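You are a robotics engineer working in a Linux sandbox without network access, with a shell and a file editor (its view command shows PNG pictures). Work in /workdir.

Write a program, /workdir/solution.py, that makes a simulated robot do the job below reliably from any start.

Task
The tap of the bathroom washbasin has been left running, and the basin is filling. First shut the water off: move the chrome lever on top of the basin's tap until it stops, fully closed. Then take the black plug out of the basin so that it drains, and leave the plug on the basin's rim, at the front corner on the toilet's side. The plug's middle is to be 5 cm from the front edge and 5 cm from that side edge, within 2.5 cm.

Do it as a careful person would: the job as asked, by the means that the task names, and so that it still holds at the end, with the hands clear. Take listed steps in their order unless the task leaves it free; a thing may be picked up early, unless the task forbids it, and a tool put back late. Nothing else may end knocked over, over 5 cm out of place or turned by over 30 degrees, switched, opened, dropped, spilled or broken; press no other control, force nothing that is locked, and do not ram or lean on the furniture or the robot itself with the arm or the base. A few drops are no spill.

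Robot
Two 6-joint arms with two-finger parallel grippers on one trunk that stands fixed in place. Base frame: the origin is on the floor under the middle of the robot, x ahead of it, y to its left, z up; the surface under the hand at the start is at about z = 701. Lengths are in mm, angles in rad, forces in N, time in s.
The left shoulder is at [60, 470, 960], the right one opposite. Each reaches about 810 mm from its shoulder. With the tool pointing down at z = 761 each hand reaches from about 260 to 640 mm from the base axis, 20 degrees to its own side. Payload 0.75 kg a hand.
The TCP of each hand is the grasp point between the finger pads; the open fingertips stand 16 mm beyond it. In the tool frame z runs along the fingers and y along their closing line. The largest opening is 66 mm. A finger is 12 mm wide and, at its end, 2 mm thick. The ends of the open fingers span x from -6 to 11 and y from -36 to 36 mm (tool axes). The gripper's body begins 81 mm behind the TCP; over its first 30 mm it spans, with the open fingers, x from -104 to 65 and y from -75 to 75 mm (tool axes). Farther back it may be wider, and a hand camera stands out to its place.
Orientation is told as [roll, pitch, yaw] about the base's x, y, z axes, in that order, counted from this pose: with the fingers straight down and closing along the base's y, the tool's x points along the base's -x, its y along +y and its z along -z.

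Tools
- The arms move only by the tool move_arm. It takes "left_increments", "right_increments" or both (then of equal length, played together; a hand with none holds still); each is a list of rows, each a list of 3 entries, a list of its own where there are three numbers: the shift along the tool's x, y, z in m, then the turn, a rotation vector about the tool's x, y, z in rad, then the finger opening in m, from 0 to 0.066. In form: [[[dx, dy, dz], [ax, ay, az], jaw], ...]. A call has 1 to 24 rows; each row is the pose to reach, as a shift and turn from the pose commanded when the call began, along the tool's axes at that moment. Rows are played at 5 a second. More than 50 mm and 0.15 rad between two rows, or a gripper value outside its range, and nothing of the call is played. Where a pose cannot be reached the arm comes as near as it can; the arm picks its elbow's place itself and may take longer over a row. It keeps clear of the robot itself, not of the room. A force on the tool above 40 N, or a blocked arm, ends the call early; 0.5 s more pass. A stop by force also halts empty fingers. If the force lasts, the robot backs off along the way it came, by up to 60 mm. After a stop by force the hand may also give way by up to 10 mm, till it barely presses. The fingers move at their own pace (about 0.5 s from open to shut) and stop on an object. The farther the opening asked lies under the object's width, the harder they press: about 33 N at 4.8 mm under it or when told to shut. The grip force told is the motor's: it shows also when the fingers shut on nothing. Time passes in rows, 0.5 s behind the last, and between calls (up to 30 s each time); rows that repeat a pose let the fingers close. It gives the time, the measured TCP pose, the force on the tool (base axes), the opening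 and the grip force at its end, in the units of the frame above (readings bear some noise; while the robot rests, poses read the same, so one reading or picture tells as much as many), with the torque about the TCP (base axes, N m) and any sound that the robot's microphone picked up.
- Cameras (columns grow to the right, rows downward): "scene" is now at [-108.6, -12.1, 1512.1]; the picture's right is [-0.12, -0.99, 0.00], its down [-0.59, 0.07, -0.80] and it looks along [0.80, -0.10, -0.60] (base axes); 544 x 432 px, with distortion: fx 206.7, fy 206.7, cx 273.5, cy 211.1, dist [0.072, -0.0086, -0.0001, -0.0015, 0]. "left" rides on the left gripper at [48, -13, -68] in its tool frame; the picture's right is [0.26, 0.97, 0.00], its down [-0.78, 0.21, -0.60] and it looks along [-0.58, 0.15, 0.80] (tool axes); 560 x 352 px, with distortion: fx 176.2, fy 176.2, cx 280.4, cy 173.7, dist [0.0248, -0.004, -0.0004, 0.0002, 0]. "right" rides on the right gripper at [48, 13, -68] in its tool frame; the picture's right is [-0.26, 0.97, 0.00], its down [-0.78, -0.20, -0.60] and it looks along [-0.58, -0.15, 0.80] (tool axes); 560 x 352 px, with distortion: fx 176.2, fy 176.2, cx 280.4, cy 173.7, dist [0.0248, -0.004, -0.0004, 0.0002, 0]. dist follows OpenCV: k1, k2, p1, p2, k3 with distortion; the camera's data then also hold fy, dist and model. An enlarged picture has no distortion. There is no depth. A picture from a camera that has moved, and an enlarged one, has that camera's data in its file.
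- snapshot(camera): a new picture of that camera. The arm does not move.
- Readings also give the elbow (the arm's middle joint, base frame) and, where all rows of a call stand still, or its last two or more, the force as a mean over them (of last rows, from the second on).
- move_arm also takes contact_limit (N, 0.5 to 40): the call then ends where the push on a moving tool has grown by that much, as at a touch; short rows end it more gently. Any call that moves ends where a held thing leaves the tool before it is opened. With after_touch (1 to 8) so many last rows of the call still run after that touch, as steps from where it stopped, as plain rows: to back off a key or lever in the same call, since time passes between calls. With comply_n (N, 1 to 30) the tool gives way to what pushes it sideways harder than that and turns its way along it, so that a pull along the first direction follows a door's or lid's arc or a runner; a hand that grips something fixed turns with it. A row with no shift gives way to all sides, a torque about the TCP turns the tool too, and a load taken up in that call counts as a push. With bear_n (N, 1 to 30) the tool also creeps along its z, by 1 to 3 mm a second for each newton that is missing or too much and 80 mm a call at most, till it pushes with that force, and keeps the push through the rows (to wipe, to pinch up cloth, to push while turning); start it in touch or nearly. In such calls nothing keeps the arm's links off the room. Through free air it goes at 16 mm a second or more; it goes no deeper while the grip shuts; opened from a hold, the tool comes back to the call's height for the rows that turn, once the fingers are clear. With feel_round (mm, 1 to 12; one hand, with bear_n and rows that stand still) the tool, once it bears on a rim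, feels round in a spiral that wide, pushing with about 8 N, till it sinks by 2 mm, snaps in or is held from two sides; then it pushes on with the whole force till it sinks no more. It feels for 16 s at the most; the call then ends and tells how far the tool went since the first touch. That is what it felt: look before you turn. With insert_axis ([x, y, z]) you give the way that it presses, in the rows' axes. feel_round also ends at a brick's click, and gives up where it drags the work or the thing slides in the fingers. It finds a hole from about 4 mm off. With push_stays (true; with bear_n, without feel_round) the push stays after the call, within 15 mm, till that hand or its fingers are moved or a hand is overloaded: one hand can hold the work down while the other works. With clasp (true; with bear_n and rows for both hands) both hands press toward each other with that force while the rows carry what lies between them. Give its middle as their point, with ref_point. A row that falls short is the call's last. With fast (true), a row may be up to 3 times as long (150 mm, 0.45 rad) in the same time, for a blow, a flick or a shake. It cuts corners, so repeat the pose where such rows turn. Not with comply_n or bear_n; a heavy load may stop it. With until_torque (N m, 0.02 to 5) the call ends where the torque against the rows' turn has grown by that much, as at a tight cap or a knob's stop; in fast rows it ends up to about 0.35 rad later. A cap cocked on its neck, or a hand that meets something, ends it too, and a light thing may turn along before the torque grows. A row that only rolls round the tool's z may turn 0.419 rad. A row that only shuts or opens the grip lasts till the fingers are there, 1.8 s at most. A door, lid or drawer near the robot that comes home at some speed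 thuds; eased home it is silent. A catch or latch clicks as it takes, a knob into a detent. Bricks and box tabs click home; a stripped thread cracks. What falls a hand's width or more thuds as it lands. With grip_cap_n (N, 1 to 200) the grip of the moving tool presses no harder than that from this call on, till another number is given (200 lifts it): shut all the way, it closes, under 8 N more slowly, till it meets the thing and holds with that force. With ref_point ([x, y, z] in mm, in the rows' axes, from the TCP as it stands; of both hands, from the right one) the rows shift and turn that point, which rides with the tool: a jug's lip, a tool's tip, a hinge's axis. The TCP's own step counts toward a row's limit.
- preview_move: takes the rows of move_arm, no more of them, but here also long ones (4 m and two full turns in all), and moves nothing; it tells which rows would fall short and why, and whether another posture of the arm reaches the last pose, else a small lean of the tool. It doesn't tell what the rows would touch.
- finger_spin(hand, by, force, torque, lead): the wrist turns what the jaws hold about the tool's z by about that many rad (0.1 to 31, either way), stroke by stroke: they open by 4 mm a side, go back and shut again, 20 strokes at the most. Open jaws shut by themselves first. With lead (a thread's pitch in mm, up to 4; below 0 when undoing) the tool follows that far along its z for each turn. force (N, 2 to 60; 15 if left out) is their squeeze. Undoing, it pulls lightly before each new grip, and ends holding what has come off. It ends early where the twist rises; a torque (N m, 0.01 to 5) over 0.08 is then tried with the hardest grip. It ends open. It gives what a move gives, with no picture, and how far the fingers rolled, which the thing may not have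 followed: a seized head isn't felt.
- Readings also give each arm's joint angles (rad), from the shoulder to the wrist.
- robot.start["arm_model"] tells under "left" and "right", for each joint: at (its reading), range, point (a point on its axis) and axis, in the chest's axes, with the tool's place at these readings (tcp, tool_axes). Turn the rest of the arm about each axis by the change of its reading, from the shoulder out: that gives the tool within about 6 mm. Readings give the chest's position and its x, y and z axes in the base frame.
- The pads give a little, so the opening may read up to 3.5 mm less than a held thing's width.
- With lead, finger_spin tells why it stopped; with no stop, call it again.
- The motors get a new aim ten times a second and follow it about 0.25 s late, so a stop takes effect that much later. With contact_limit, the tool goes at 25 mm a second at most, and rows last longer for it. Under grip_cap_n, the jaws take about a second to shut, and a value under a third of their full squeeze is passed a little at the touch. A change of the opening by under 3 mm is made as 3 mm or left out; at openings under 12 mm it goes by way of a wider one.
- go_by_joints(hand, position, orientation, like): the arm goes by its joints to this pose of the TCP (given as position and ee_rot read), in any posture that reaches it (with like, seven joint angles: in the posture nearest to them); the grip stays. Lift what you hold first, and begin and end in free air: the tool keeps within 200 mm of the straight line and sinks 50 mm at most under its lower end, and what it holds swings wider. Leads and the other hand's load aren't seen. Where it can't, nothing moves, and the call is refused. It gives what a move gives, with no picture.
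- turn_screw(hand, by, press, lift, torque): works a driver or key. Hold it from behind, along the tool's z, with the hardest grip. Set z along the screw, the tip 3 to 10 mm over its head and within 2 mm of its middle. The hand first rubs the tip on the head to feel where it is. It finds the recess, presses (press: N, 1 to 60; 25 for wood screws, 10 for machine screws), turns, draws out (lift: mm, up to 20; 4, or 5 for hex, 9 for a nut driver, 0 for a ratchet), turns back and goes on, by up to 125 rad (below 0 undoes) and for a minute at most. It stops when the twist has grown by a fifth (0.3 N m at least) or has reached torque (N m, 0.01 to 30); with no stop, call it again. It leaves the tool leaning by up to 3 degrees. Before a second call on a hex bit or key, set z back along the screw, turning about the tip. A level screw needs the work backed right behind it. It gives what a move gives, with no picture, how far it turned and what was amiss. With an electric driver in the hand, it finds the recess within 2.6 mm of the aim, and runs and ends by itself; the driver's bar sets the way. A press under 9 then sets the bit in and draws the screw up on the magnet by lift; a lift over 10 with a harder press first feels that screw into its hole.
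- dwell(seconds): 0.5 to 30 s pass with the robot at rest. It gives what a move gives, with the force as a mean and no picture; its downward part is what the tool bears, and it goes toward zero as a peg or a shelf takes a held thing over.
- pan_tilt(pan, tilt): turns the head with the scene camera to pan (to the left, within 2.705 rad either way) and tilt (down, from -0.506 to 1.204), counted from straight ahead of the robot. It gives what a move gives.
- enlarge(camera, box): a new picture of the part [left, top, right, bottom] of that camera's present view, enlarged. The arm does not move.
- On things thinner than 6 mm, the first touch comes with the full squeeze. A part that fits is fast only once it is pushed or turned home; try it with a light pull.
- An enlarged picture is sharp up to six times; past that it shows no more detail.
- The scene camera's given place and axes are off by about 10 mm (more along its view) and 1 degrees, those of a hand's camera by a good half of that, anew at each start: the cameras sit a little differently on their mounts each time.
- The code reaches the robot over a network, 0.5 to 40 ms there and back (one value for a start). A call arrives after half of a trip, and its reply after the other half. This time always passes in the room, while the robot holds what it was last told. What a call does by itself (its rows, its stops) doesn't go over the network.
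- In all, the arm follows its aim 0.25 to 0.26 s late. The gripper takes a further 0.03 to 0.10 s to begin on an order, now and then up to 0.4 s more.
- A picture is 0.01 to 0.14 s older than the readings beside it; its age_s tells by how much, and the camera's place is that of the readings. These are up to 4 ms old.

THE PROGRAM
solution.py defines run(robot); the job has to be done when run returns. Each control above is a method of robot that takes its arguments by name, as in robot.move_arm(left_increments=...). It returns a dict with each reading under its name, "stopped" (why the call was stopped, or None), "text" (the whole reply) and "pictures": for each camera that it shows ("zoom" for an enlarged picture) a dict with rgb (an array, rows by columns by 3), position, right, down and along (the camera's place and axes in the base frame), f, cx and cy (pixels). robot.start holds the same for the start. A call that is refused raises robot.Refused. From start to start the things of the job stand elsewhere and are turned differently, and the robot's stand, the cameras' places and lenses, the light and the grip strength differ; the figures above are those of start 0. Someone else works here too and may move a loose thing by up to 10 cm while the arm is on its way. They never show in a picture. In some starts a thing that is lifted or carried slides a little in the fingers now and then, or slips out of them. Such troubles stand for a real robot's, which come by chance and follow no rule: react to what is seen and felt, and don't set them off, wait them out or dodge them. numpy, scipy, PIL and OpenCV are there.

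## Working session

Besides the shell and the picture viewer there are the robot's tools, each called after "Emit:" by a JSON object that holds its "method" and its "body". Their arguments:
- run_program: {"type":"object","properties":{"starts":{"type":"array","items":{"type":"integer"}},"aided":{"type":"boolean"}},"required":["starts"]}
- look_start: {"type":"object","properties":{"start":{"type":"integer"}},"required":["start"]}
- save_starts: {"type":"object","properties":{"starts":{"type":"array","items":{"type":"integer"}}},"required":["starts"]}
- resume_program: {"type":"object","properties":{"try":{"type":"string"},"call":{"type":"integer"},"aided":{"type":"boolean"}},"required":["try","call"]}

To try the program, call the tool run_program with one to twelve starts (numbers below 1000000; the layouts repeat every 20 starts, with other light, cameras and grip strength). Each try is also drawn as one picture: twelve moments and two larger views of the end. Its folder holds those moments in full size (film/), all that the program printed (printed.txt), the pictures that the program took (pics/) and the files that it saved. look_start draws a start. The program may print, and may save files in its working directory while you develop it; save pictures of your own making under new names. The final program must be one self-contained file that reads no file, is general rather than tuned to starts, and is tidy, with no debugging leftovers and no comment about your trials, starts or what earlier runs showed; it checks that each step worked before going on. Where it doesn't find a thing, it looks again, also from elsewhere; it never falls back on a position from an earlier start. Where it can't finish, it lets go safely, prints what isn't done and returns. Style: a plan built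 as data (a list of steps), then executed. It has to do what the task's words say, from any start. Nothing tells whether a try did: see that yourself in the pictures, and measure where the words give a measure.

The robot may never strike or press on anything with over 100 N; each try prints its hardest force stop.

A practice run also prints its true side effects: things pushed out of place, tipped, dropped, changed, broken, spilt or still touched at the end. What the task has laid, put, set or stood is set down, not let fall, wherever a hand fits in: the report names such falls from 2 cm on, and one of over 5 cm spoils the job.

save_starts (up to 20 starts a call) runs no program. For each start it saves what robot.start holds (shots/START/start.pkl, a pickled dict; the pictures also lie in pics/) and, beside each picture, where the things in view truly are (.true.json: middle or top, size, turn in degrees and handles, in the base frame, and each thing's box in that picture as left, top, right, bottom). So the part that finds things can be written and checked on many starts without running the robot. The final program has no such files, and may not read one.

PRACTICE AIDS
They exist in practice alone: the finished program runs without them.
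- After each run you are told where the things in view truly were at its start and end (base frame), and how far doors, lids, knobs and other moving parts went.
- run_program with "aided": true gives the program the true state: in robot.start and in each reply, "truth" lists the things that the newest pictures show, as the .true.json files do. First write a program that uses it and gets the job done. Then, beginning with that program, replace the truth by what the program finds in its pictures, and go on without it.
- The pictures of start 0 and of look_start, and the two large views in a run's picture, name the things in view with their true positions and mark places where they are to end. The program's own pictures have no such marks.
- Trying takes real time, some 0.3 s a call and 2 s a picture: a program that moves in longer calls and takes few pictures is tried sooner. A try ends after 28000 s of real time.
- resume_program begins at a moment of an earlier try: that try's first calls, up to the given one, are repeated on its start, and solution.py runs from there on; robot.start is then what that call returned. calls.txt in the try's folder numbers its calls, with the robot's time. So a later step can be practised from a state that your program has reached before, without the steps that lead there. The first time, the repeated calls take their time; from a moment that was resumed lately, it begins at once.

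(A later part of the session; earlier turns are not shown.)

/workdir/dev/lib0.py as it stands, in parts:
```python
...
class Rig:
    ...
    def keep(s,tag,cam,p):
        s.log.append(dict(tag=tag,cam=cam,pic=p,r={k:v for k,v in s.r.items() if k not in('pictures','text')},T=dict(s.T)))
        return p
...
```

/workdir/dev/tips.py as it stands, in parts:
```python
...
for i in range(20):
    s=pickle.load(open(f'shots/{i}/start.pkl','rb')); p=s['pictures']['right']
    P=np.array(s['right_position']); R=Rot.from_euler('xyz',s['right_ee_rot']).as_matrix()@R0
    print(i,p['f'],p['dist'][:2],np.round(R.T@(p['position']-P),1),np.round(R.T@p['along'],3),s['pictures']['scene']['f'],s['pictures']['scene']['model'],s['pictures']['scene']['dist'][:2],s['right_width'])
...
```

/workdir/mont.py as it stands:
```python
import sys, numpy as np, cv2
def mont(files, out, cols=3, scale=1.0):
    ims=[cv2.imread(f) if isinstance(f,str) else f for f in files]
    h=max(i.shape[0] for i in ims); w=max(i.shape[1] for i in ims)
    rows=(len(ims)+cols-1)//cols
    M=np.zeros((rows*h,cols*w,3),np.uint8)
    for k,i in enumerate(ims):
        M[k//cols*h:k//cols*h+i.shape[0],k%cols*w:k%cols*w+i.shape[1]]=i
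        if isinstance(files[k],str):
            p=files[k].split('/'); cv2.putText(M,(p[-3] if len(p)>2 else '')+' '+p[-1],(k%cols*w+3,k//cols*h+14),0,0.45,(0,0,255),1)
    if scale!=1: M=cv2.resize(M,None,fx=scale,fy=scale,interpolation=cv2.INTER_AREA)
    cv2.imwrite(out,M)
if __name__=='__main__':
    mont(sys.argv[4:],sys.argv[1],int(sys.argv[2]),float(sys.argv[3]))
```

View /workdir/pics/a.png

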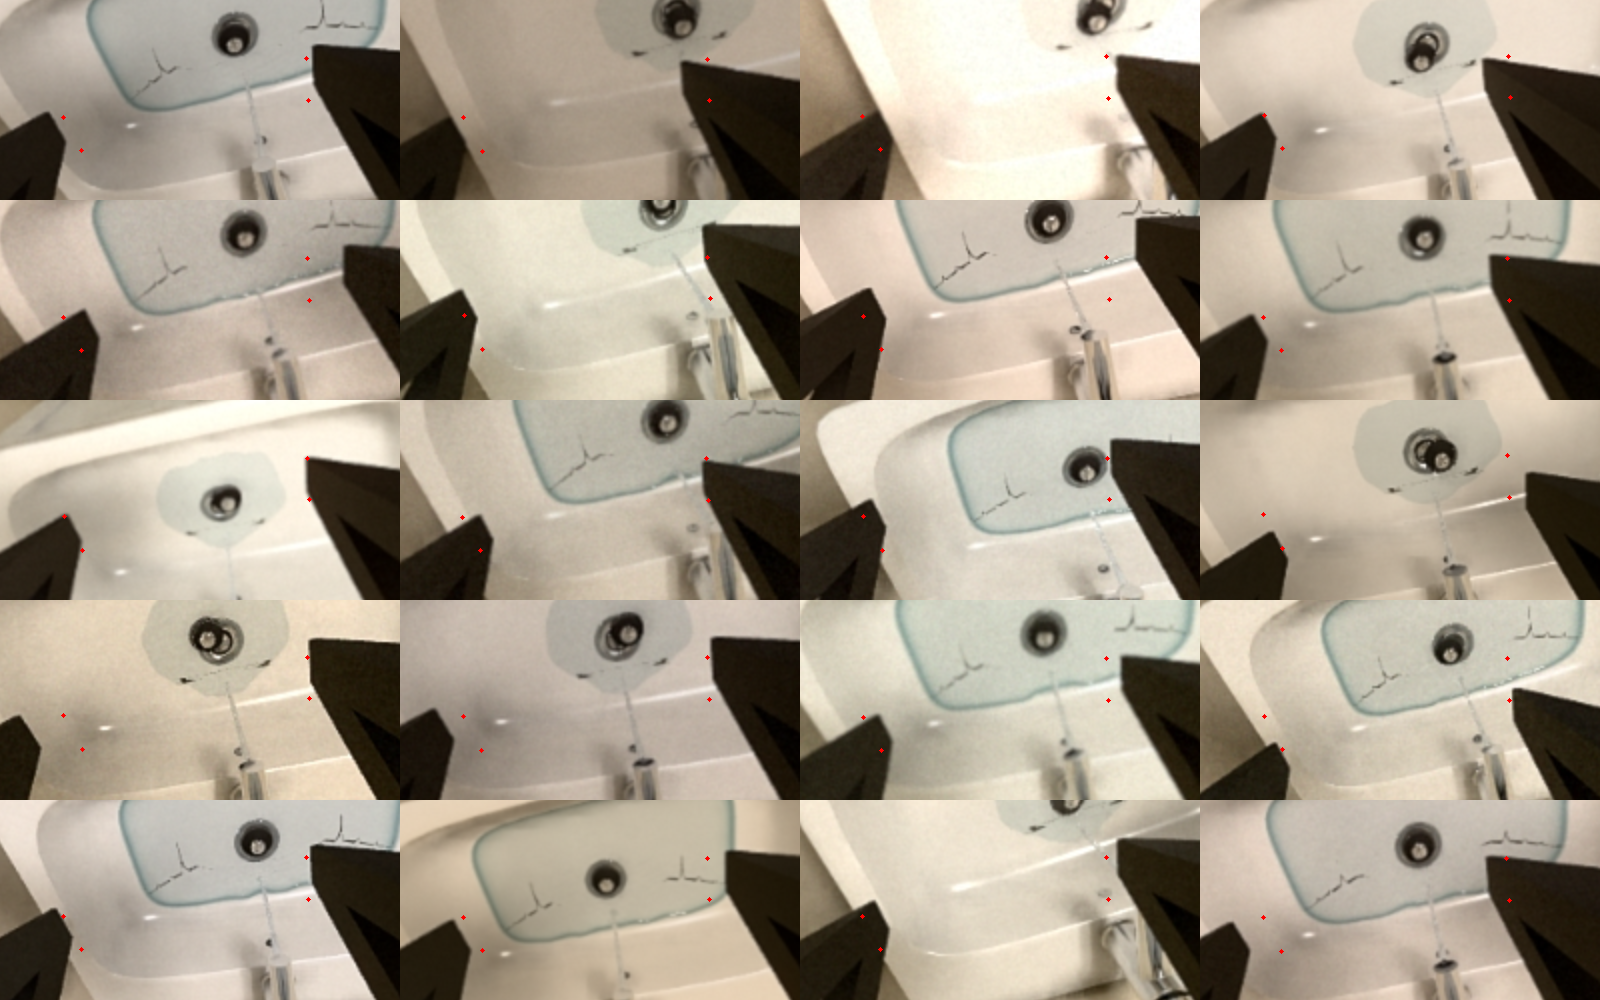

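```bash
cd /workdir; cat > dev/vis.py <<'E'
import cv2
import numpy as np
from scipy.spatial.transform import Rotation

UP = np.array([0.0, 0.0, 1.0])

def frame(position=(0, 0, 0), rotation=np.eye(3)):
    pose = np.eye(4)
    pose[:3, :3], pose[:3, 3] = rotation, position
    return pose

def turn(vector):
    return cv2.Rodrigues(np.asarray(vector, float))[0]

def apply(pose, points):
    return np.asarray(points, float) @ pose[:3, :3].T + pose[:3, 3]

def unit(vectors):
    return vectors / np.maximum(np.linalg.norm(vectors, axis=-1, keepdims=True), 1e-9)

def nudged(pose, step):
    return frame(pose[:3, 3] + step[:3], turn(step[3:]) @ pose[:3, :3])

def step_between(start, end):
    spin = Rotation.from_matrix(end[:3, :3] @ start[:3, :3].T).as_rotvec()
    return np.r_[end[:3, 3] - start[:3, 3], spin]

class View:
    def __init__(self, picture):
        self.rgb = picture["rgb"].astype(np.float32)
        self.gray = cv2.GaussianBlur(self.rgb.mean(axis=2), (0, 0), 0.7)
        self.size = np.array(self.gray.shape[::-1])
        self.pose = frame(picture["position"], np.column_stack([picture[k] for k in ("right", "down", "along")]))
        self.focal = np.array([picture["f"], picture.get("fy", picture["f"])])
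        self.centre = np.array([picture["cx"], picture["cy"]])
        self.dist = np.array(picture.get("dist", np.zeros(5)))
        self.white = float(np.percentile(self.gray, 85))
        black = cv2.morphologyEx(np.uint8(self.gray < 0.25 * self.white), cv2.MORPH_OPEN, np.ones((3, 3)))
        self.near_black = cv2.dilate(black, np.ones((7, 7))).astype(np.float32)

    def project(self, points, pose=None):
        pose = self.pose if pose is None else pose
        local = (np.asarray(points) - pose[:3, 3]) @ pose[:3, :3]
        depth = np.maximum(local[..., 2], 0.4 * np.hypot(local[..., 0], local[..., 1]))
        x, y = local[..., 0] / depth, local[..., 1] / depth
        k1, k2, p1, p2, k3 = self.dist
        r2 = x * x + y * y
        radial = 1 + r2 * (k1 + r2 * (k2 + r2 * k3))
        bent = np.stack([x * radial + 2 * p1 * x * y + p2 * (r2 + 2 * x * x),
                         y * radial + p1 * (r2 + 2 * y * y) + 2 * p2 * x * y], axis=-1)
        return bent * self.focal + self.centre

def sample(image, pixels, outside=np.nan):
    grid = pixels.astype(np.float32).reshape(len(pixels), -1, 2)
    values = cv2.remap(image, grid, None, cv2.INTER_LINEAR, borderValue=outside)
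    return values.reshape(pixels.shape[:-1])

def linearise(view, pose, outline):
    points, tangents, light = outline(pose[:3, 3])
    pixels = view.project(points, pose)
    along = unit(view.project(points + tangents, pose) - pixels)
    across = along[:, ::-1] * [1, -1]
    across *= np.sign(((view.project(points + light, pose) - pixels) * across).sum(axis=1))[:, None]
    steps = np.diag([0.1] * 3 + [0.001] * 3)
    slopes = np.stack([(view.project(points, nudged(pose, s)) - pixels) / s.sum() for s in steps], axis=-1)
    return pixels, along, across, slopes

def find_edges(view, pixels, along, across, reach, on_black):
    offsets = np.arange(-reach - 1, reach + 1.01, 0.25)
    line = pixels[:, None] + offsets[:, None] * across[:, None]
    profile = np.mean([sample(view.gray, line + k * along[:, None]) for k in (-2, -1, 0, 1, 2)], axis=0)
    rise = np.nan_to_num(profile[:, 6:] - profile[:, :-6]) / view.white
    offsets = offsets[3:-3]
    visible = np.isfinite(profile[:, profile.shape[1] // 2])
    if not on_black:
        rise[sample(view.near_black, line[:, 3:-3], 1) > 0] = 0
        visible &= sample(view.near_black, pixels, 1) == 0
    peak = (rise > np.roll(rise, 1, axis=1)) & (rise >= np.roll(rise, -1, axis=1)) & (rise > 0.012)
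    peak &= (np.roll(rise, 1, axis=1) != 0) & (np.roll(rise, -1, axis=1) != 0) & (abs(offsets) <= reach)
    merit = peak * np.sqrt(np.abs(rise)) * np.exp(-0.5 * (offsets / reach) ** 2)
    return offsets[merit.argmax(axis=1)], visible & peak.any(axis=1), visible

def align(view, outline, spread, on_black=False):
    spread = np.repeat([spread[0], np.radians(spread[1])], 3)
    pixels, along, across, slopes = linearise(view, view.pose, outline)
    inside = np.all((pixels > -20) & (pixels < view.size + 20), axis=1)
    soft = cv2.GaussianBlur(view.gray, (0, 0), 2.0) / view.white
    dy, dx = np.gradient(soft) * (np.float32(1) if on_black else 1 - view.near_black) if not on_black else np.gradient(soft)
    draws = np.random.default_rng(0).normal(size=(3000, 6))
    draws[0] = 0
    tried = pixels[inside] + np.einsum("nij,kj->kni", slopes[inside], draws * spread)
    rise = sample(dx, tried, 0) * across[inside, 0] + sample(dy, tried, 0) * across[inside, 1]
    score = np.sqrt(np.clip(rise, 0, None)).sum(axis=1)
    best = None
    for guess in draws[np.r_[0, np.argsort(-score)[:5]]]:
        for reach in (12, 8, 5, 3, 2, 2):
            pixels, along, across, slopes = linearise(view, nudged(view.pose, guess * spread), outline)
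            miss, found, visible = find_edges(view, pixels, along, across, reach, on_black)
            rows = np.einsum("nij,ni->nj", slopes, across) * spread
            weight, change = found * 1.0, np.zeros(6)
            for _ in range(4):
                weight = found / (1 + ((miss - rows @ change) / (0.25 * reach)) ** 2) / (0.5 * reach) ** 2
                normal = rows.T @ (rows * weight[:, None]) + np.eye(6)
                change = np.linalg.solve(normal, rows.T @ (weight * miss) - guess)
            guess = guess + change
        hits = np.sum(found * np.exp(-0.5 * ((miss - rows @ change) / 0.7) ** 2))
        merit = hits - guess @ guess / 2
        if best is None or merit > best[0]:
            best = merit, guess, hits, visible.sum(), normal
    _, guess, hits, visible, normal = best
    return nudged(view.pose, guess * spread), hits, visible, np.sqrt(np.diag(np.linalg.inv(normal)))*spread
E
cat > dev/fba.py <<'E'
import sys,pickle,time; sys.path.insert(0,'dev'); sys.path.insert(0,'.')
from vis import *
from mont import mont
from scipy.optimize import least_squares
np.set_printoptions(linewidth=200,suppress=True,precision=2)
R0=np.diag([-1.,1,-1])
def tool(r): return frame(r['right_position'],Rotation.from_euler('xyz',r['right_ee_rot']).as_matrix()@R0)
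def fingers(m):
    xa,xb,ka,kb,ky,t=m
    P=[];T=[];N=[]
    for s in(-1,1):
        for a,b,n,c in (((xa,33*s,16),(xa+30*ka,33*s,-14),(0,-s,0),12),((xb,(33+t)*s,16),(xb+30*kb,(33+t+30*ky)*s,-14),(0,0,1),12),((xa+1,33*s,16),(xb-1,33*s,16),(0,-s,0),5)):
            P+=list(np.linspace(a,b,c+2)[1:-1]); T+=[unit(np.subtract(b,a))]*c; N+=[n]*c
    return np.array(P),np.array(T),np.array(N,float)
if __name__=='__main__':
    m=np.array([-5,5,-.22,.22,.5,1.]); m0=m.copy()
    V=[]
    for i in range(20):
        s=pickle.load(open(f'shots/{i}/start.pkl','rb')); v=View(s['pictures']['right']); v.pose=np.linalg.inv(tool(s))@v.pose; V.append(v)
    sp=np.repeat([5,np.radians(.6)],3)
    for it in range(3):
        t=time.time(); A=[align(v,lambda c:fingers(m),(6,.6),True) for v in V]; print(time.time()-t,[round(a[1]) for a in A])
        M=[]
        for v,a in zip(V,A):
            px,al,ac,_=linearise(v,a[0],lambda c:fingers(m)); o,f,_=find_edges(v,px,al,ac,8 if it==0 else 3,True); M.append((px+o[:,None]*ac,ac,f))
        def res(x):
            P=fingers(x[:6])[0]; R=[x[6:]*.5,(x[:6]-m0)*.1]
            for i,(v,(u,n,f)) in enumerate(zip(V,M)): R.append(((v.project(P,nudged(v.pose,x[6+6*i:12+6*i]*sp))-u)*n).sum(1)[f])
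            return np.concatenate(R)
        s=least_squares(res,np.r_[m,np.concatenate([step_between(v.pose,a[0])/sp for v,a in zip(V,A)])],loss='soft_l1',max_nfev=15); m=s.x[:6]; print(m,np.median(abs(s.fun)))
    D=np.array([step_between(v.pose,a[0]) for v,a in zip(V,A)])*[1,1,1,57,57,57]; print(D[:6]); print(D.mean(0),D.std(0))
E
python3 dev/fba.py
```

```text
0.652578592300415 [39, 40, 38, 37, 34, 39, 41, 42, 37, 37, 39, 43, 39, 37, 37, 36, 38, 37, 44, 42]
[-2.65  8.42 -0.17  0.26  0.23 -2.73] 0.12311799199660305
0.6438238620758057 [52, 51, 53, 52, 55, 55, 55, 50, 54, 54, 55, 44, 49, 53, 53, 41, 54, 52, 52, 48]
[-2.73  8.06 -0.17  0.26  0.28 -1.72] 0.11245716955318286
0.6045191287994385 [55, 53, 56, 53, 57, 54, 56, 53, 56, 56, 56, 52, 35, 55, 56, 52, 56, 56, 54, 52]
[-3.05  7.78 -0.17  0.25  0.29 -1.53] 0.11531481384264691
[[-3.65 -0.96  5.07 -0.66 -0.26  0.27]
 [ 2.35  4.77 -4.97 -0.6  -0.07  0.11]
 [ 2.89 -3.84 -4.15 -0.02  0.14 -0.32]
 [ 4.45  3.72 -8.96 -0.71 -0.07  0.33]
 [-0.45 -7.69  2.01 -0.09 -0.16  0.31]
 [-3.63 -1.17 -5.01 -0.61 -0.5   0.54]]
[-0.12 -1.38 -0.89 -0.48 -0.01  0.21] [3.71 3.3  4.91 0.32 0.27 0.28]
```

```bash
cd /workdir; python3 - <<'E'
import re
s=open('dev/fba.py').read()
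s=s.replace("xa,xb,ka,kb,ky,t=m","xa,xb,ka,kb,ky,z=m; t=0").replace(",16)",",z)").replace("m=np.array([-5,5,-.22,.22,.5,1.])","m=np.array([-3,7.5,-.17,.25,.3,16.])")
s+='''
    ims=[]
    for v,a in list(zip(V,A))[:12:2]:
        im=cv2.resize(v.rgb[...,::-1],None,fx=3,fy=3); im=(255*(im/255)**.6).astype(np.uint8)
        for u in v.project(fingers(m)[0],a[0]): cv2.circle(im,(int(u[0]*3+1.5),int(u[1]*3+1.5)),2,(0,0,255),-1)
        ims.append(im[310:700,480:1280])
    mont(ims[:4],'pics/a.png',2)
'''
open('dev/fba.py','w').write(s)
E
python3 dev/fba.py
```

```text
0.6803920269012451 [54, 51, 54, 52, 57, 53, 56, 51, 55, 55, 54, 53, 50, 54, 55, 55, 55, 56, 54, 51]
[-2.48  7.89 -0.19  0.29  0.28 19.53] 0.09800470583558386
0.6400232315063477 [54, 51, 55, 52, 58, 54, 56, 51, 55, 56, 55, 52, 39, 54, 56, 52, 55, 56, 55, 50]
[-2.58  7.79 -0.19  0.29  0.29 19.66] 0.10303835377102631
0.6332459449768066 [54, 51, 55, 52, 57, 54, 56, 51, 55, 56, 55, 51, 39, 54, 56, 52, 56, 56, 55, 50]
[-2.57  7.81 -0.19  0.29  0.28 19.65] 0.1055799490760062
[[-3.46 -1.25  8.73 -0.77 -0.24  0.12]
 [ 2.56  4.46 -1.42 -0.68  0.01 -0.09]
 [ 3.03 -4.15 -0.56 -0.13  0.23 -0.46]
 [ 4.64  3.51 -5.39 -0.74  0.01  0.19]
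 [-0.3  -7.74  5.62 -0.09 -0.11  0.26]
 [-3.28 -1.38 -1.4  -0.65 -0.61  0.42]]
[-0.13 -1.52  3.19 -0.57  0.03  0.1 ] [3.84 3.29 5.03 0.27 0.33 0.23]
```

View /workdir/pics/a.png

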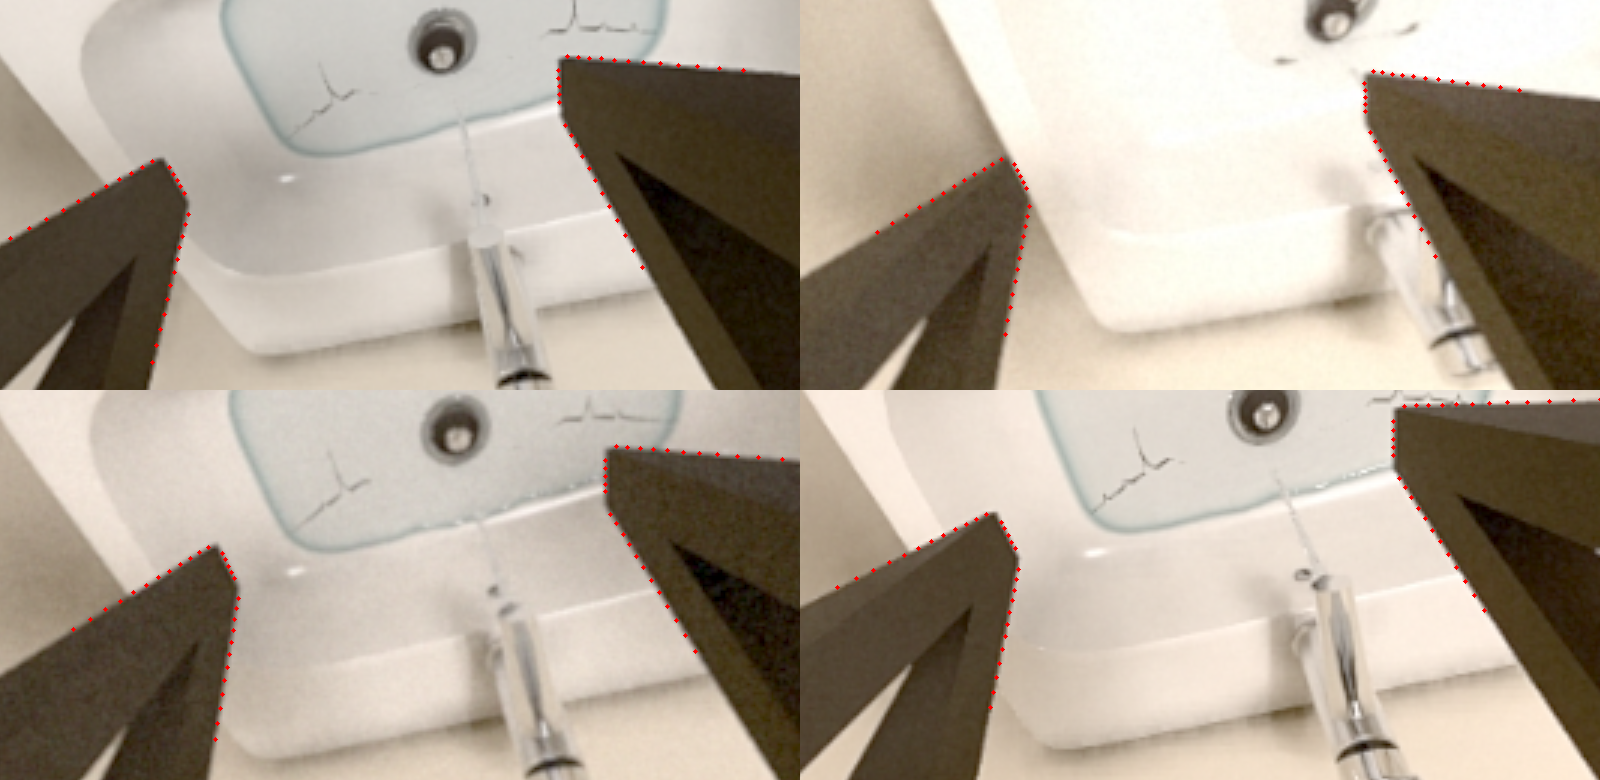

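```bash
cd /workdir; cat >> dev/vis.py <<'E'

def finger_outline(_eye):
    points, tangents, light = [], [], []
    for side in (-1, 1):
        far, near = np.array([-2.6, 33 * side, 16]), np.array([7.8, 33 * side, 16])
        for start, end, outward in ((far, far + [-3.4, 0, -20], (0, -side, 0)),
                                    (near, near + [5.2, 5 * side, -20], (0, 0, 1)),
                                    (far, near, (0, -side, 0))):
            points += list(np.linspace(start, end, 12)[2:-2])
            tangents += [unit(end - start)] * 8
            light += [outward] * 8
    return np.array(points), np.array(tangents), np.array(light, float)

RIM=np.array([-42.5,147,265.6,4.7,-220,218,42,3,23,8.])
def rim_outline(eye, m=None):
    ic,a,b,n,fr,bk,rc,r,t,rb=RIM if m is None else m
    angles = np.linspace(0, 2 * np.pi, 160, endpoint=False)
    ring = np.column_stack([np.cos(angles), np.sin(angles), 0 * angles])
    bowl = ring / np.linalg.norm(ring, n, axis=1, keepdims=True) * [a, b, 0] + [ic, 0, 0]
    bowl_along = unit(np.roll(bowl, -1, axis=0) - np.roll(bowl, 1, axis=0))
    corners = np.array([(bk-rc,300-rc,0),(fr+rc,300-rc,0),(fr+rc,rc-300,0),(bk-rc,rc-300,0)])
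    spine, facing = [], []
    for i, corner in enumerate(corners):
        spine += [corner] * 5
        facing += list(i + np.linspace(0.1, 0.9, 5))
        if i < 3:
            spine += list(np.linspace(corner, corners[i + 1], 40))
            facing += [i + 1] * 40
    facing = np.array(facing) * np.pi / 2
    outward = np.column_stack([np.cos(facing), np.sin(facing), 0 * facing])
    edge = np.array(spine) + rc * outward
    ahead = ((eye - edge) * outward).sum(axis=1, keepdims=True)
    grazed = unit(outward * eye[2] - UP * ahead)
    edge = edge + r * (grazed - outward) - UP * np.where(ahead > 0, t - r, r)
    return np.r_[bowl, edge], np.r_[bowl_along, np.cross(UP, outward)], np.r_[np.cross(bowl_along, UP), -outward]

def search_basin(view):
    cell = 5.0
    x, y = np.meshgrid(np.arange(0, 1100, cell), np.arange(-900, 700, cell))
    pixels = view.project(np.stack([x, y, 0 * x + 840], axis=-1))
    top = cv2.GaussianBlur(sample(view.gray, pixels, 0), (0, 0), 1.2) / view.white
    free = cv2.erode(np.float32(sample(view.near_black, pixels, 1) == 0), np.ones((5, 5)))
    rise = np.dstack(np.gradient(top)[::-1]) * free[..., None]
    rise = np.float32(rise / (np.linalg.norm(rise, axis=2, keepdims=True) + 0.01))
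    points, _, light = rim_outline(np.array([-600, 0, 650]))
    best = None
    for yaw in np.radians(np.arange(-24, 25, 2)):
        spin = turn(UP * yaw)
        template = np.zeros((161, 161, 2), np.float32)
        cols, rows, _ = np.round(points @ spin.T / cell + 80).astype(int).T
        template[rows, cols] = (light @ spin.T)[:, :2] / len(points)
        _, score, _, (col, row) = cv2.minMaxLoc(cv2.matchTemplate(rise, template, cv2.TM_CCORR))
        if best is None or score > best[0]:
            best = score, frame([x[0, col + 80], y[row + 80, 0], 840], spin)
    return best
E
cat > dev/t1.py <<'E'
import sys,pickle,time,json; sys.path.insert(0,'dev'); sys.path.insert(0,'.')
from vis import *
import vis
from scipy.optimize import least_squares
np.set_printoptions(linewidth=200,suppress=True,precision=1)
R0=np.diag([-1.,1,-1]); inv=np.linalg.inv; DEG=np.array([1,1,1,57.3,57.3,57.3])
def tool(r): return frame(r['right_position'],Rotation.from_euler('xyz',r['right_ee_rot']).as_matrix()@R0)
for i in range(20):
    s=pickle.load(open(f'shots/{i}/start.pkl','rb')); v=View(s['pictures']['scene'])
    V=[o for o in json.load(open(f'shots/{i}/pics/000_scene.true.json'))['things'] if o['name']=='vanity unit'][0]['centre']
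    t=time.time(); sc,B=search_basin(v); t=time.time()-t
    print('%d %.2f'%(i,sc),(step_between(frame(np.add(V,[0,0,420])),B)*DEG)[[0,1,5]],end='; ')
print(t)
ALL=[]
for f in ('005_start0','005_start1','005_start4','004_start10'):
    L=pickle.load(open(f'runs/{f}/log.pkl','rb')); D={e['tag']:e for e in L}
    B=frame(np.add(L[0]['T']['vanity unit']['centre'],[0,0,420]))
    v=View(D['o1']['pic']); v.pose=inv(tool(D['o1']['r']))@v.pose; mount,h,n,_=align(v,finger_outline,(6,.1),True); print(f,h,n,step_between(v.pose,mount)*DEG)
    d=np.zeros(6)
    for e in L:
        if e['tag'] in('basin','basin2'):
            v=View(e['pic']); v.pose=inv(B)@v.pose; P,h,n,sd=align(v,rim_outline,(12,1.2)); print('   ',e['tag'],round(h),n,step_between(v.pose,P)*DEG,sd*DEG); ALL.append((v,P))
        if e['tag'] in('o1','h0','h1','h2','up','hover','down','after'):
            v=View(e['pic']); T=inv(B)@tool(e['r']); v.pose=nudged(T,d)@mount
            t=time.time(); P,h,n,sd=align(v,rim_outline,(8,3)); d=step_between(T,P@inv(mount)); print('   ',e['tag'],round(h),n,d*DEG,sd*DEG,'%.2f'%(time.time()-t))
            if h>.4*n: ALL.append((v,P))
pickle.dump(ALL,open('dev/all.pkl','wb'))
E
python3 dev/t1.py
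```

```text
0 0.76 [  8. -15.   0.]; 1 0.70 [3. 5. 0.]; 2 0.73 [-12.  -5.   0.]; 3 0.43 [-22.   0.   0.]; 4 0.75 [18.  0.  0.]; 5 0.71 [13. -5.  0.]; 6 0.61 [-12.   5.   0.]; 7 0.79 [-2.  0.  0.]; 8 0.69 [-12. -15.   0.]; 9 0.73 [3. 0. 0.]; 10 0.67 [-17. -10.  -2.]; 11 0.67 [-22.   5.   0.]; 12 0.76 [3. 0. 0.]; 13 0.78 [18. 10.  0.]; 14 0.57 [-17.   0.   0.]; 15 0.75 [-22.  -5.   0.]; 16 0.71 [3. 5. 0.]; 17 0.79 [-12.   0.   0.]; 18 0.73 [-7.  0.  2.]; 19 0.76 [ -7. -10.   0.]; 0.08120346069335938
005_start0 41.528319527138635 48 [-3.7 -0.2  4.9 -0.  -0.   0.1]
    basin 196 297 [-0.8  9.6 11.2  0.6  0.7 -0.2] [1.3 2.1 1.6 0.1 0.1 0.1]
    o1 150 199 [ 1.8 -3.5  3.4 -2.1 -3.9 -4.1] [1.3 3.  0.7 0.3 0.2 0.1] 0.09
    h0 111 130 [ 3.2 -1.1  0.9 -3.  -1.  -2.8] [2.  3.9 1.  0.3 0.3 0.2] 0.08
    h1 84 110 [-0.2  5.8  1.2 -3.2 -0.8 -1.4] [1.2 3.9 0.7 0.3 0.2 0.3] 0.08
    h2 63 87 [ 1.4 11.2 12.2 -5.2 -0.8 -1.3] [7.1 7.4 2.9 0.6 0.2 1.5] 0.08
    up 28 30 [-5.4 13.5 -1.4 -2.5 -2.3 -0.9] [1.2 6.5 1.  0.4 0.3 0.4] 0.08
    hover 66 83 [-5.3  7.8 -1.9 -3.4 -2.7 -2.1] [0.5 1.1 1.  0.5 0.2 0.2] 0.07
    down 61 74 [-4.7  7.2 -0.7 -4.8 -2.4 -1.4] [0.4 0.8 0.6 0.5 0.2 0.3] 0.07
    after 62 77 [-3.2  7.   0.  -3.7 -2.6 -1.8] [0.4 1.3 1.  0.5 0.2 0.2] 0.07
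    basin2 207 300 [-1.6  9.7 10.8  0.6  0.7 -0.2] [1.2 2.1 1.5 0.1 0.1 0.1]
005_start1 44.235465826409204 48 [ 2.4  5.1 -4.6 -0.  -0.   0. ]
    basin 194 293 [-13.7   1.5  11.1   0.4  -0.1  -0.8] [1.3 2.2 1.6 0.1 0.1 0.1]
    o1 142 187 [-1.8 -4.1  4.   0.2 -0.5  1.8] [1.5 3.6 0.8 0.3 0.2 0.1] 0.09
    h0 108 129 [ 3.5 -1.4  5.4 -0.   0.5  1.6] [2.2 3.9 1.3 0.3 0.3 0.2] 0.08
    h1 79 102 [ 2.9  2.   5.4 -0.3  0.4  1.6] [1.3 4.1 0.9 0.3 0.2 0.3] 0.07
    h2 57 85 [ 4.   6.4 15.5 -2.6  0.3  1.7] [7.3 7.6 3.9 0.7 0.2 1.5] 0.07
    up 38 49 [ 4.6 11.5  7.2 -2.1  0.8  2.5] [3.5 5.9 2.4 0.6 0.8 0.5] 0.07
    hover 63 78 [-0.1  2.6  0.5 -3.  -0.2  1.8] [0.9 1.2 1.4 0.6 0.3 0.3] 0.07
    down 56 70 [-0.8  2.1  0.9 -3.7 -0.4  1.6] [0.5 1.1 1.  0.6 0.2 0.3] 0.07
    after 58 71 [-1.2  4.1  1.  -3.1 -0.4  1.5] [0.6 1.4 1.3 0.5 0.2 0.2] 0.07
    basin2 202 295 [-13.6   1.9  11.4   0.4  -0.   -0.8] [1.2 2.1 1.5 0.1 0.1 0.1]
005_start4 45.27768094330042 48 [-0.4 -7.8  2.3 -0.   0.   0. ]
    basin 196 296 [-3.4  3.7 -5.8 -0.6  0.8  0.6] [1.1 2.1 1.4 0.1 0.1 0.1]
    o1 144 190 [-0.9 -1.6  4.7  0.5 -0.4 -3.3] [1.4 3.3 0.8 0.3 0.2 0.1] 0.08
    h0 111 136 [ 3.5 -0.   6.1  0.9  1.5 -3.5] [2.1 3.8 1.1 0.3 0.3 0.2] 0.08
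    h1 74 99 [ 2.2  3.2  6.3  0.6  1.4 -3.7] [1.7 4.9 0.9 0.4 0.3 0.4] 0.07
    h2 60 82 [ 5.4  7.6 14.6 -1.6  0.9 -4.3] [7.2 7.4 3.2 0.6 0.2 1.5] 0.07
    up 33 48 [ 3.5 11.2  7.9 -0.9  1.4 -2.8] [3.9 6.  2.5 0.6 0.8 0.6] 0.07
    hover 66 82 [-3.7  4.3  3.8 -1.9  1.  -3.3] [0.9 1.2 1.4 0.5 0.2 0.2] 0.07
    down 61 77 [-4.2  4.5  3.2 -2.8  0.8 -3.5] [0.4 0.9 0.8 0.5 0.1 0.2] 0.07
    after 54 65 [-1.1  5.8  3.9 -1.8  0.7 -3.6] [0.8 1.7 1.2 0.5 0.2 0.3] 0.07
    basin2 201 297 [-0.4  3.  -2.9 -0.5  1.1  0.6] [1.1 2.1 1.4 0.1 0.1 0.1]
004_start10 46.396787285837156 48 [-0.8 -2.4 -5.  -0.  -0.   0. ]
    basin 203 300 [15.9  3.6 -9.8 -0.1 -0.3  0.7] [1.2 2.1 1.4 0.1 0.1 0.1]
    o1 155 206 [-0.3 -1.4  4.3 -0.3 -0.7  0.6] [1.5 3.2 0.8 0.3 0.2 0.1] 0.08
```

```bash
cd /workdir; cat > dev/ba2.py <<'E'
import sys,pickle,time,json; sys.path.insert(0,'dev'); sys.path.insert(0,'.')
from vis import *
from scipy.optimize import least_squares
from mont import mont
np.set_printoptions(linewidth=200,suppress=True,precision=1)
R0=np.diag([-1.,1,-1]); inv=np.linalg.inv; DEG=np.array([1,1,1,57.3,57.3,57.3])
def tool(r): return frame(r['right_position'],Rotation.from_euler('xyz',r['right_ee_rot']).as_matrix()@R0)
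names='ic a b n fr bk rc r t hw zc rb'.split()
m0=np.array([-42.5,147,265.6,4.7,-220,218,42,3,23,300,0,5]); ms=np.array([20,20,20,2,20,20,10,5,10,10,.01,5])
def rim(eye,m):
    ic,a,b,n,fr,bk,rc,r,t,hw,zc,rb=m
    angles = np.linspace(0, 2 * np.pi, 160, endpoint=False)
    ring = np.column_stack([np.cos(angles), np.sin(angles), 0 * angles])
    bowl = ring / np.linalg.norm(ring, n, axis=1, keepdims=True) * [a, b, 0] + [ic, 0, zc]
    bowl_along = unit(np.roll(bowl, -1, axis=0) - np.roll(bowl, 1, axis=0))
    corners = np.array([(bk-rc,hw-rc,0),(fr+rc,hw-rc,0),(fr+rc,rc-hw,0),(bk-rc,rc-hw,0)])
    spine, facing = [], []
    for i, corner in enumerate(corners):
        spine += [corner] * 5
        facing += list(i + np.linspace(0.1, 0.9, 5))
        if i < 3:
            spine += list(np.linspace(corner, corners[i + 1], 40))
            facing += [i + 1] * 40
    facing = np.array(facing) * np.pi / 2
    outward = np.column_stack([np.cos(facing), np.sin(facing), 0 * facing])
    edge = np.array(spine) + rc * outward
    ahead = ((eye - edge) * outward).sum(axis=1, keepdims=True)
    grazed = unit(outward * eye[2] - UP * ahead); r=np.where(ahead>0,rb,r)
    edge = edge + r * (grazed - outward) - UP * np.where(ahead > 0, t - r, r)
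    return np.r_[bowl, edge], np.r_[bowl_along, np.cross(UP, outward)], np.r_[np.cross(bowl_along, UP), -outward]
E=[]
for f in sys.argv[1:]:
    L=pickle.load(open(f'runs/{f}/log.pkl','rb')); D={e['tag']:e for e in L}
    B=frame(np.add(L[0]['T']['vanity unit']['centre'],[0,0,420]))
    v=View(D['o1']['pic']); v.pose=inv(tool(D['o1']['r']))@v.pose; mount=align(v,finger_outline,(6,.1),True)[0]
    d=np.zeros(6)
    for e in L:
        v=View(e['pic'])
        if e['tag'] in('basin','basin2'):
            v.pose=inv(B)@v.pose; P=align(v,rim_outline,(12,1.2))[0]; ds=step_between(v.pose,P); E.append([v,v.pose,np.eye(4),ds,np.array([10]*3+[1]*3)/DEG,e['tag']])
        if e['tag'] in('o1','h0','h1','h2','up','hover','after'):
            T=inv(B)@tool(e['r']); v.pose=nudged(T,d)@mount
            P=align(v,rim_outline,(8,3))[0]; d=step_between(T,P@inv(mount)); E.append([v,T,mount,d,np.array([4]*3+[3]*3)/DEG,e['tag']])
m=m0.copy()
for reach in (5,4,3,3,2,2,2):
    H=np.diag(1/ms**2); g=-(m-m0)/ms**2; keep=[]
    for e in E:
        v,T,M,d,sp,tag=e; P=nudged(T,d)@M
        px,al,ac,_=linearise(v,P,lambda c:rim(c,m)); o,fo,vis_=find_edges(v,px,al,ac,reach,False)
        def F(m,d):
            P=nudged(T,d)@M; return ((v.project(rim(P[:3,3],m)[0],P)-px)*ac).sum(1)
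        Jm=np.array([F(m+s,d)/1e-3 for s in np.eye(len(m))*1e-3]).T; Jd=np.array([F(m,d+s)/1e-5 for s in np.eye(6)*1e-5]).T
        fo&=(abs(Jm).max(1)<100)&(abs(Jd).max(1)<1e4)
        w=fo/(1+(o/(reach*.25))**2)/1.0
        A=Jd.T@(Jd*w[:,None])+np.diag(1/sp**2); b=Jd.T@(w*o)-d/sp**2; C=Jd.T@(Jm*w[:,None])
        H+=Jm.T@(Jm*w[:,None])-C.T@inv(A)@C; g+=Jm.T@(w*o)-C.T@inv(A)@b; keep.append((A,b,C,o,fo,px,ac))
    dm=inv(H)@g; m=m+dm
    for e,(A,b,C,*_) in zip(E,keep): e[3]=e[3]+inv(A)@(b-C@dm)
print(dict(zip(names,np.round(m,2).tolist())))
for t in ('basin','o1','h0','h1','h2','up','hover','after'):
    print(t,np.mean([e[3]*DEG for e in E if e[5]==t],0),np.round([np.median(abs(k[3][k[4]])) for e,k in zip(E,keep) if e[5]==t],2).tolist())
ims=[]
for t in ('basin','o1','h1','hover'):
    e,k=[(e,k) for e,k in zip(E,keep) if e[5]==t][0]
    im=cv2.resize(e[0].rgb[...,::-1].astype(np.uint8),None,fx=1.5,fy=1.5)
    for o,f,p,a in zip(*k[3:]):
        if f: cv2.line(im,tuple((p*1.5+.75).astype(int).tolist()),tuple(((p+a*o*10)*1.5+.75).astype(int).tolist()),(0,0,255),1)
    ims.append(im)
mont(ims,'pics/a.png',2,.85)
E
python3 dev/ba2.py 005_start0 005_start1 005_start4 004_start10
```

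```text
{'ic': -43.65, 'a': 145.72, 'b': 262.31, 'n': 4.65, 'fr': -218.39, 'bk': 212.39, 'rc': 42.63, 'r': -3.14, 't': 23.97, 'hw': 295.35, 'zc': -0.0, 'rb': 9.47}
basin [ 7.6  5.5 -4.2 -0.2  0.4  0.1] [0.25, 0.25, 0.25, 0.25]
o1 [ 1.   0.5  1.2 -0.8 -1.3 -1.4] [0.25, 0.25, 0.25, 0.25]
h0 [ 1.6 -1.3  0.9 -0.6  0.  -1.4] [0.25, 0.25, 0.25]
h1 [ 0.   2.1  2.3 -0.8  0.  -0.8] [0.25, 0.25, 0.25]
h2 [ 0.7  1.8  8.4 -1.8  0.1 -1.3] [0.5, 0.5, 0.5]
up [-1.3  0.6  2.  -0.5 -0.4 -0.9] [0.0, 0.25, 0.25]
hover [-3.  -1.6 -0.2  0.9 -0.6 -1.3] [0.25, 0.0, 0.25]
after [-1.4 -0.8  0.2  0.4 -0.7 -1.3] [0.25, 0.25, 0.25]
```

View /workdir/pics/a.png

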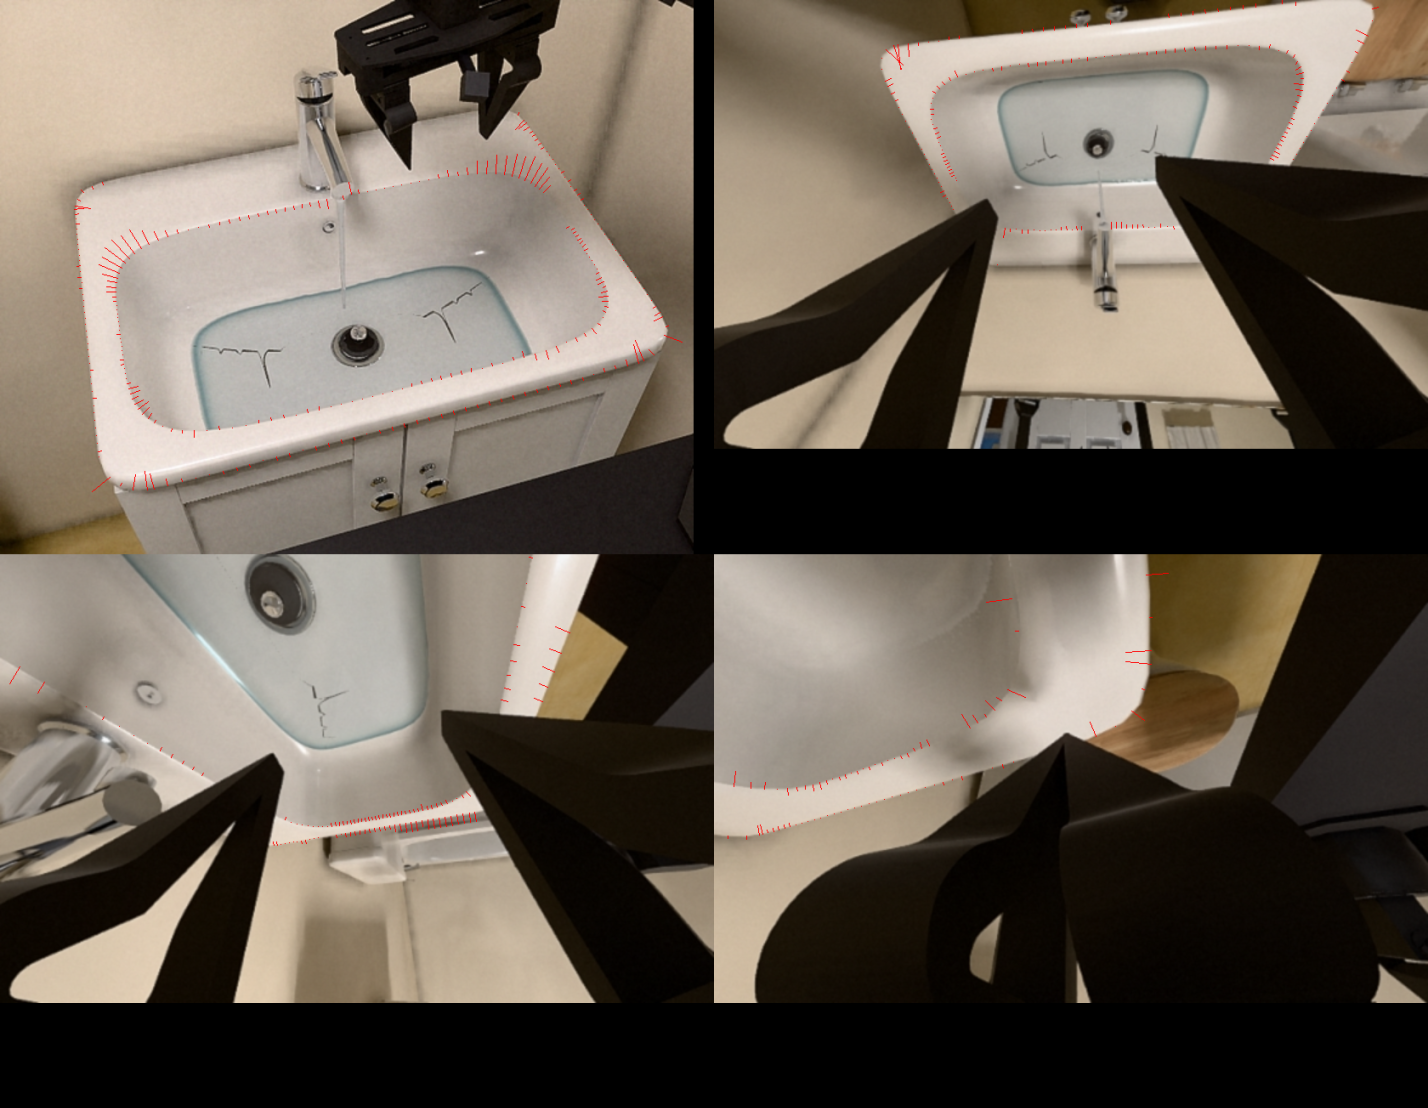

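```bash
cd /workdir; python3 - <<'E'
s=open('dev/ba2.py').read()
s=s.replace("hw zc rb'","hw zc rb nb zs'").replace("23,300,0,5])","23,300,-4,5,4.7,0])").replace("10,10,.01,5])","10,.2,10,5,2,.0001])").replace("hw,zc,rb=m","hw,zc,rb,nb,zs=m")
s=s.replace("bowl = ring / np.linalg.norm(ring, n, axis=1, keepdims=True) * [a, b, 0] + [ic, 0, zc]","n=np.where(ring[:,:1]>0,nb,n); bowl = ring / (abs(ring)**n).sum(1,keepdims=True)**(1/n) * [a, b, 0] + [ic, 0, zc]; bowl[:,2]+=zs*(bowl[:,0]-ic)/a")
open('dev/ba2.py','w').write(s)
E
python3 dev/ba2.py 005_start0 005_start1 005_start4 004_start10; sed -i 's/10,5,2,.0001/10,5,2,3/' dev/ba2.py;  python3 dev/ba2.py 005_start0 005_start1 005_start4 004_start10 | head -1
```

```text
{'ic': -41.57, 'a': 147.39, 'b': 265.61, 'n': 4.56, 'fr': -218.3, 'bk': 219.08, 'rc': 43.58, 'r': 4.91, 't': 27.21, 'hw': 299.96, 'zc': -3.81, 'rb': 8.96, 'nb': 5.32, 'zs': 0.0}
basin [ 2.8  6.6  0.1 -0.1  0.4  0.1] [0.25, 0.12, 0.25, 0.25]
o1 [ 0.6 -0.2  1.4 -0.7 -1.4 -1.4] [0.25, 0.25, 0.25, 0.25]
h0 [ 1.2 -1.5 -0.6 -0.5 -0.3 -1.7] [0.0, 0.0, 0.0]
h1 [ 0.1 -0.3 -0.6 -0.5 -0.3 -1.1] [0.0, 0.0, 0.0]
h2 [ 0.3 -0.3 -1.4 -0.2 -0.2 -0.8] [0.0, 0.0, 0.0]
up [-0.6 -0.3 -1.  -0.3 -0.5 -1. ] [0.0, 0.0, 0.0]
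hover [-1.4  0.3 -0.6 -0.  -0.7 -1.3] [0.25, 0.0, 0.12]
after [-0.7  1.  -1.1 -0.  -1.  -1.6] [0.25, 0.0, 0.0]
{'ic': -42.04, 'a': 147.0, 'b': 265.56, 'n': 4.57, 'fr': -218.39, 'bk': 218.83, 'rc': 43.5, 'r': 5.22, 't': 27.66, 'hw': 299.97, 'zc': -3.85, 'rb': 8.79, 'nb': 5.29, 'zs': 0.48}
```

```bash
cd /workdir; cat > dev/t2.py <<'E'
import sys,pickle,time,json; sys.path.insert(0,'dev'); sys.path.insert(0,'.')
from vis import *
from mont import mont
R0=np.diag([-1.,1,-1]); inv=np.linalg.inv
def tool(r): return frame(r['right_position'],Rotation.from_euler('xyz',r['right_ee_rot']).as_matrix()@R0)
ims=[]
a=np.linspace(0,2*np.pi,24,endpoint=False); ring=np.c_[np.cos(a),np.sin(a),0*a]
for f in ('005_start0','005_start1','005_start4'):
    L=pickle.load(open(f'runs/{f}/log.pkl','rb')); D={e['tag']:e for e in L}
    B=frame(np.add(L[0]['T']['vanity unit']['centre'],[0,0,420]))
    v=View(D['o1']['pic']); v.pose=inv(tool(D['o1']['r']))@v.pose; mount=align(v,finger_outline,(6,.1),True)[0]
    d=np.zeros(6); X=np.array(L[0]['T']['plug']['centre'])-B[:3,3]-[0,0,13]
    for t in ('basin','o1','h1','h2','h4'):
        e=D[t]; v=View(e['pic'])
        if t=='basin': v.pose=inv(B)@v.pose; v.pose=align(v,rim_outline,(12,1.2))[0]
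        else:
            T=inv(B)@tool(e['r']); v.pose=nudged(T,d)@mount
            if t in('o1','h1'): v.pose=align(v,rim_outline,(5,3))[0]; d=step_between(T,v.pose@inv(mount))
        c=v.project(X+[0,0,8]); h=np.ptp(v.project(X+ring*24),axis=0).max()*1.0; k=140/h
        im=cv2.warpAffine(v.rgb[...,::-1].astype(np.uint8),np.array([[k,0,140-k*c[0]],[0,k,140-k*c[1]]]),(280,280),flags=cv2.INTER_CUBIC)
        for u in v.project(np.r_[X+ring*24+[0,0,2],X+ring*9.5+[0,0,23]]): cv2.circle(im,tuple(((u-c)*k+140).astype(int).tolist()),1,(0,0,255),-1)
        ims.append(im)
mont(ims,'pics/a.png',5)
E
python3 dev/t2.py
```

```text
(no output)
```

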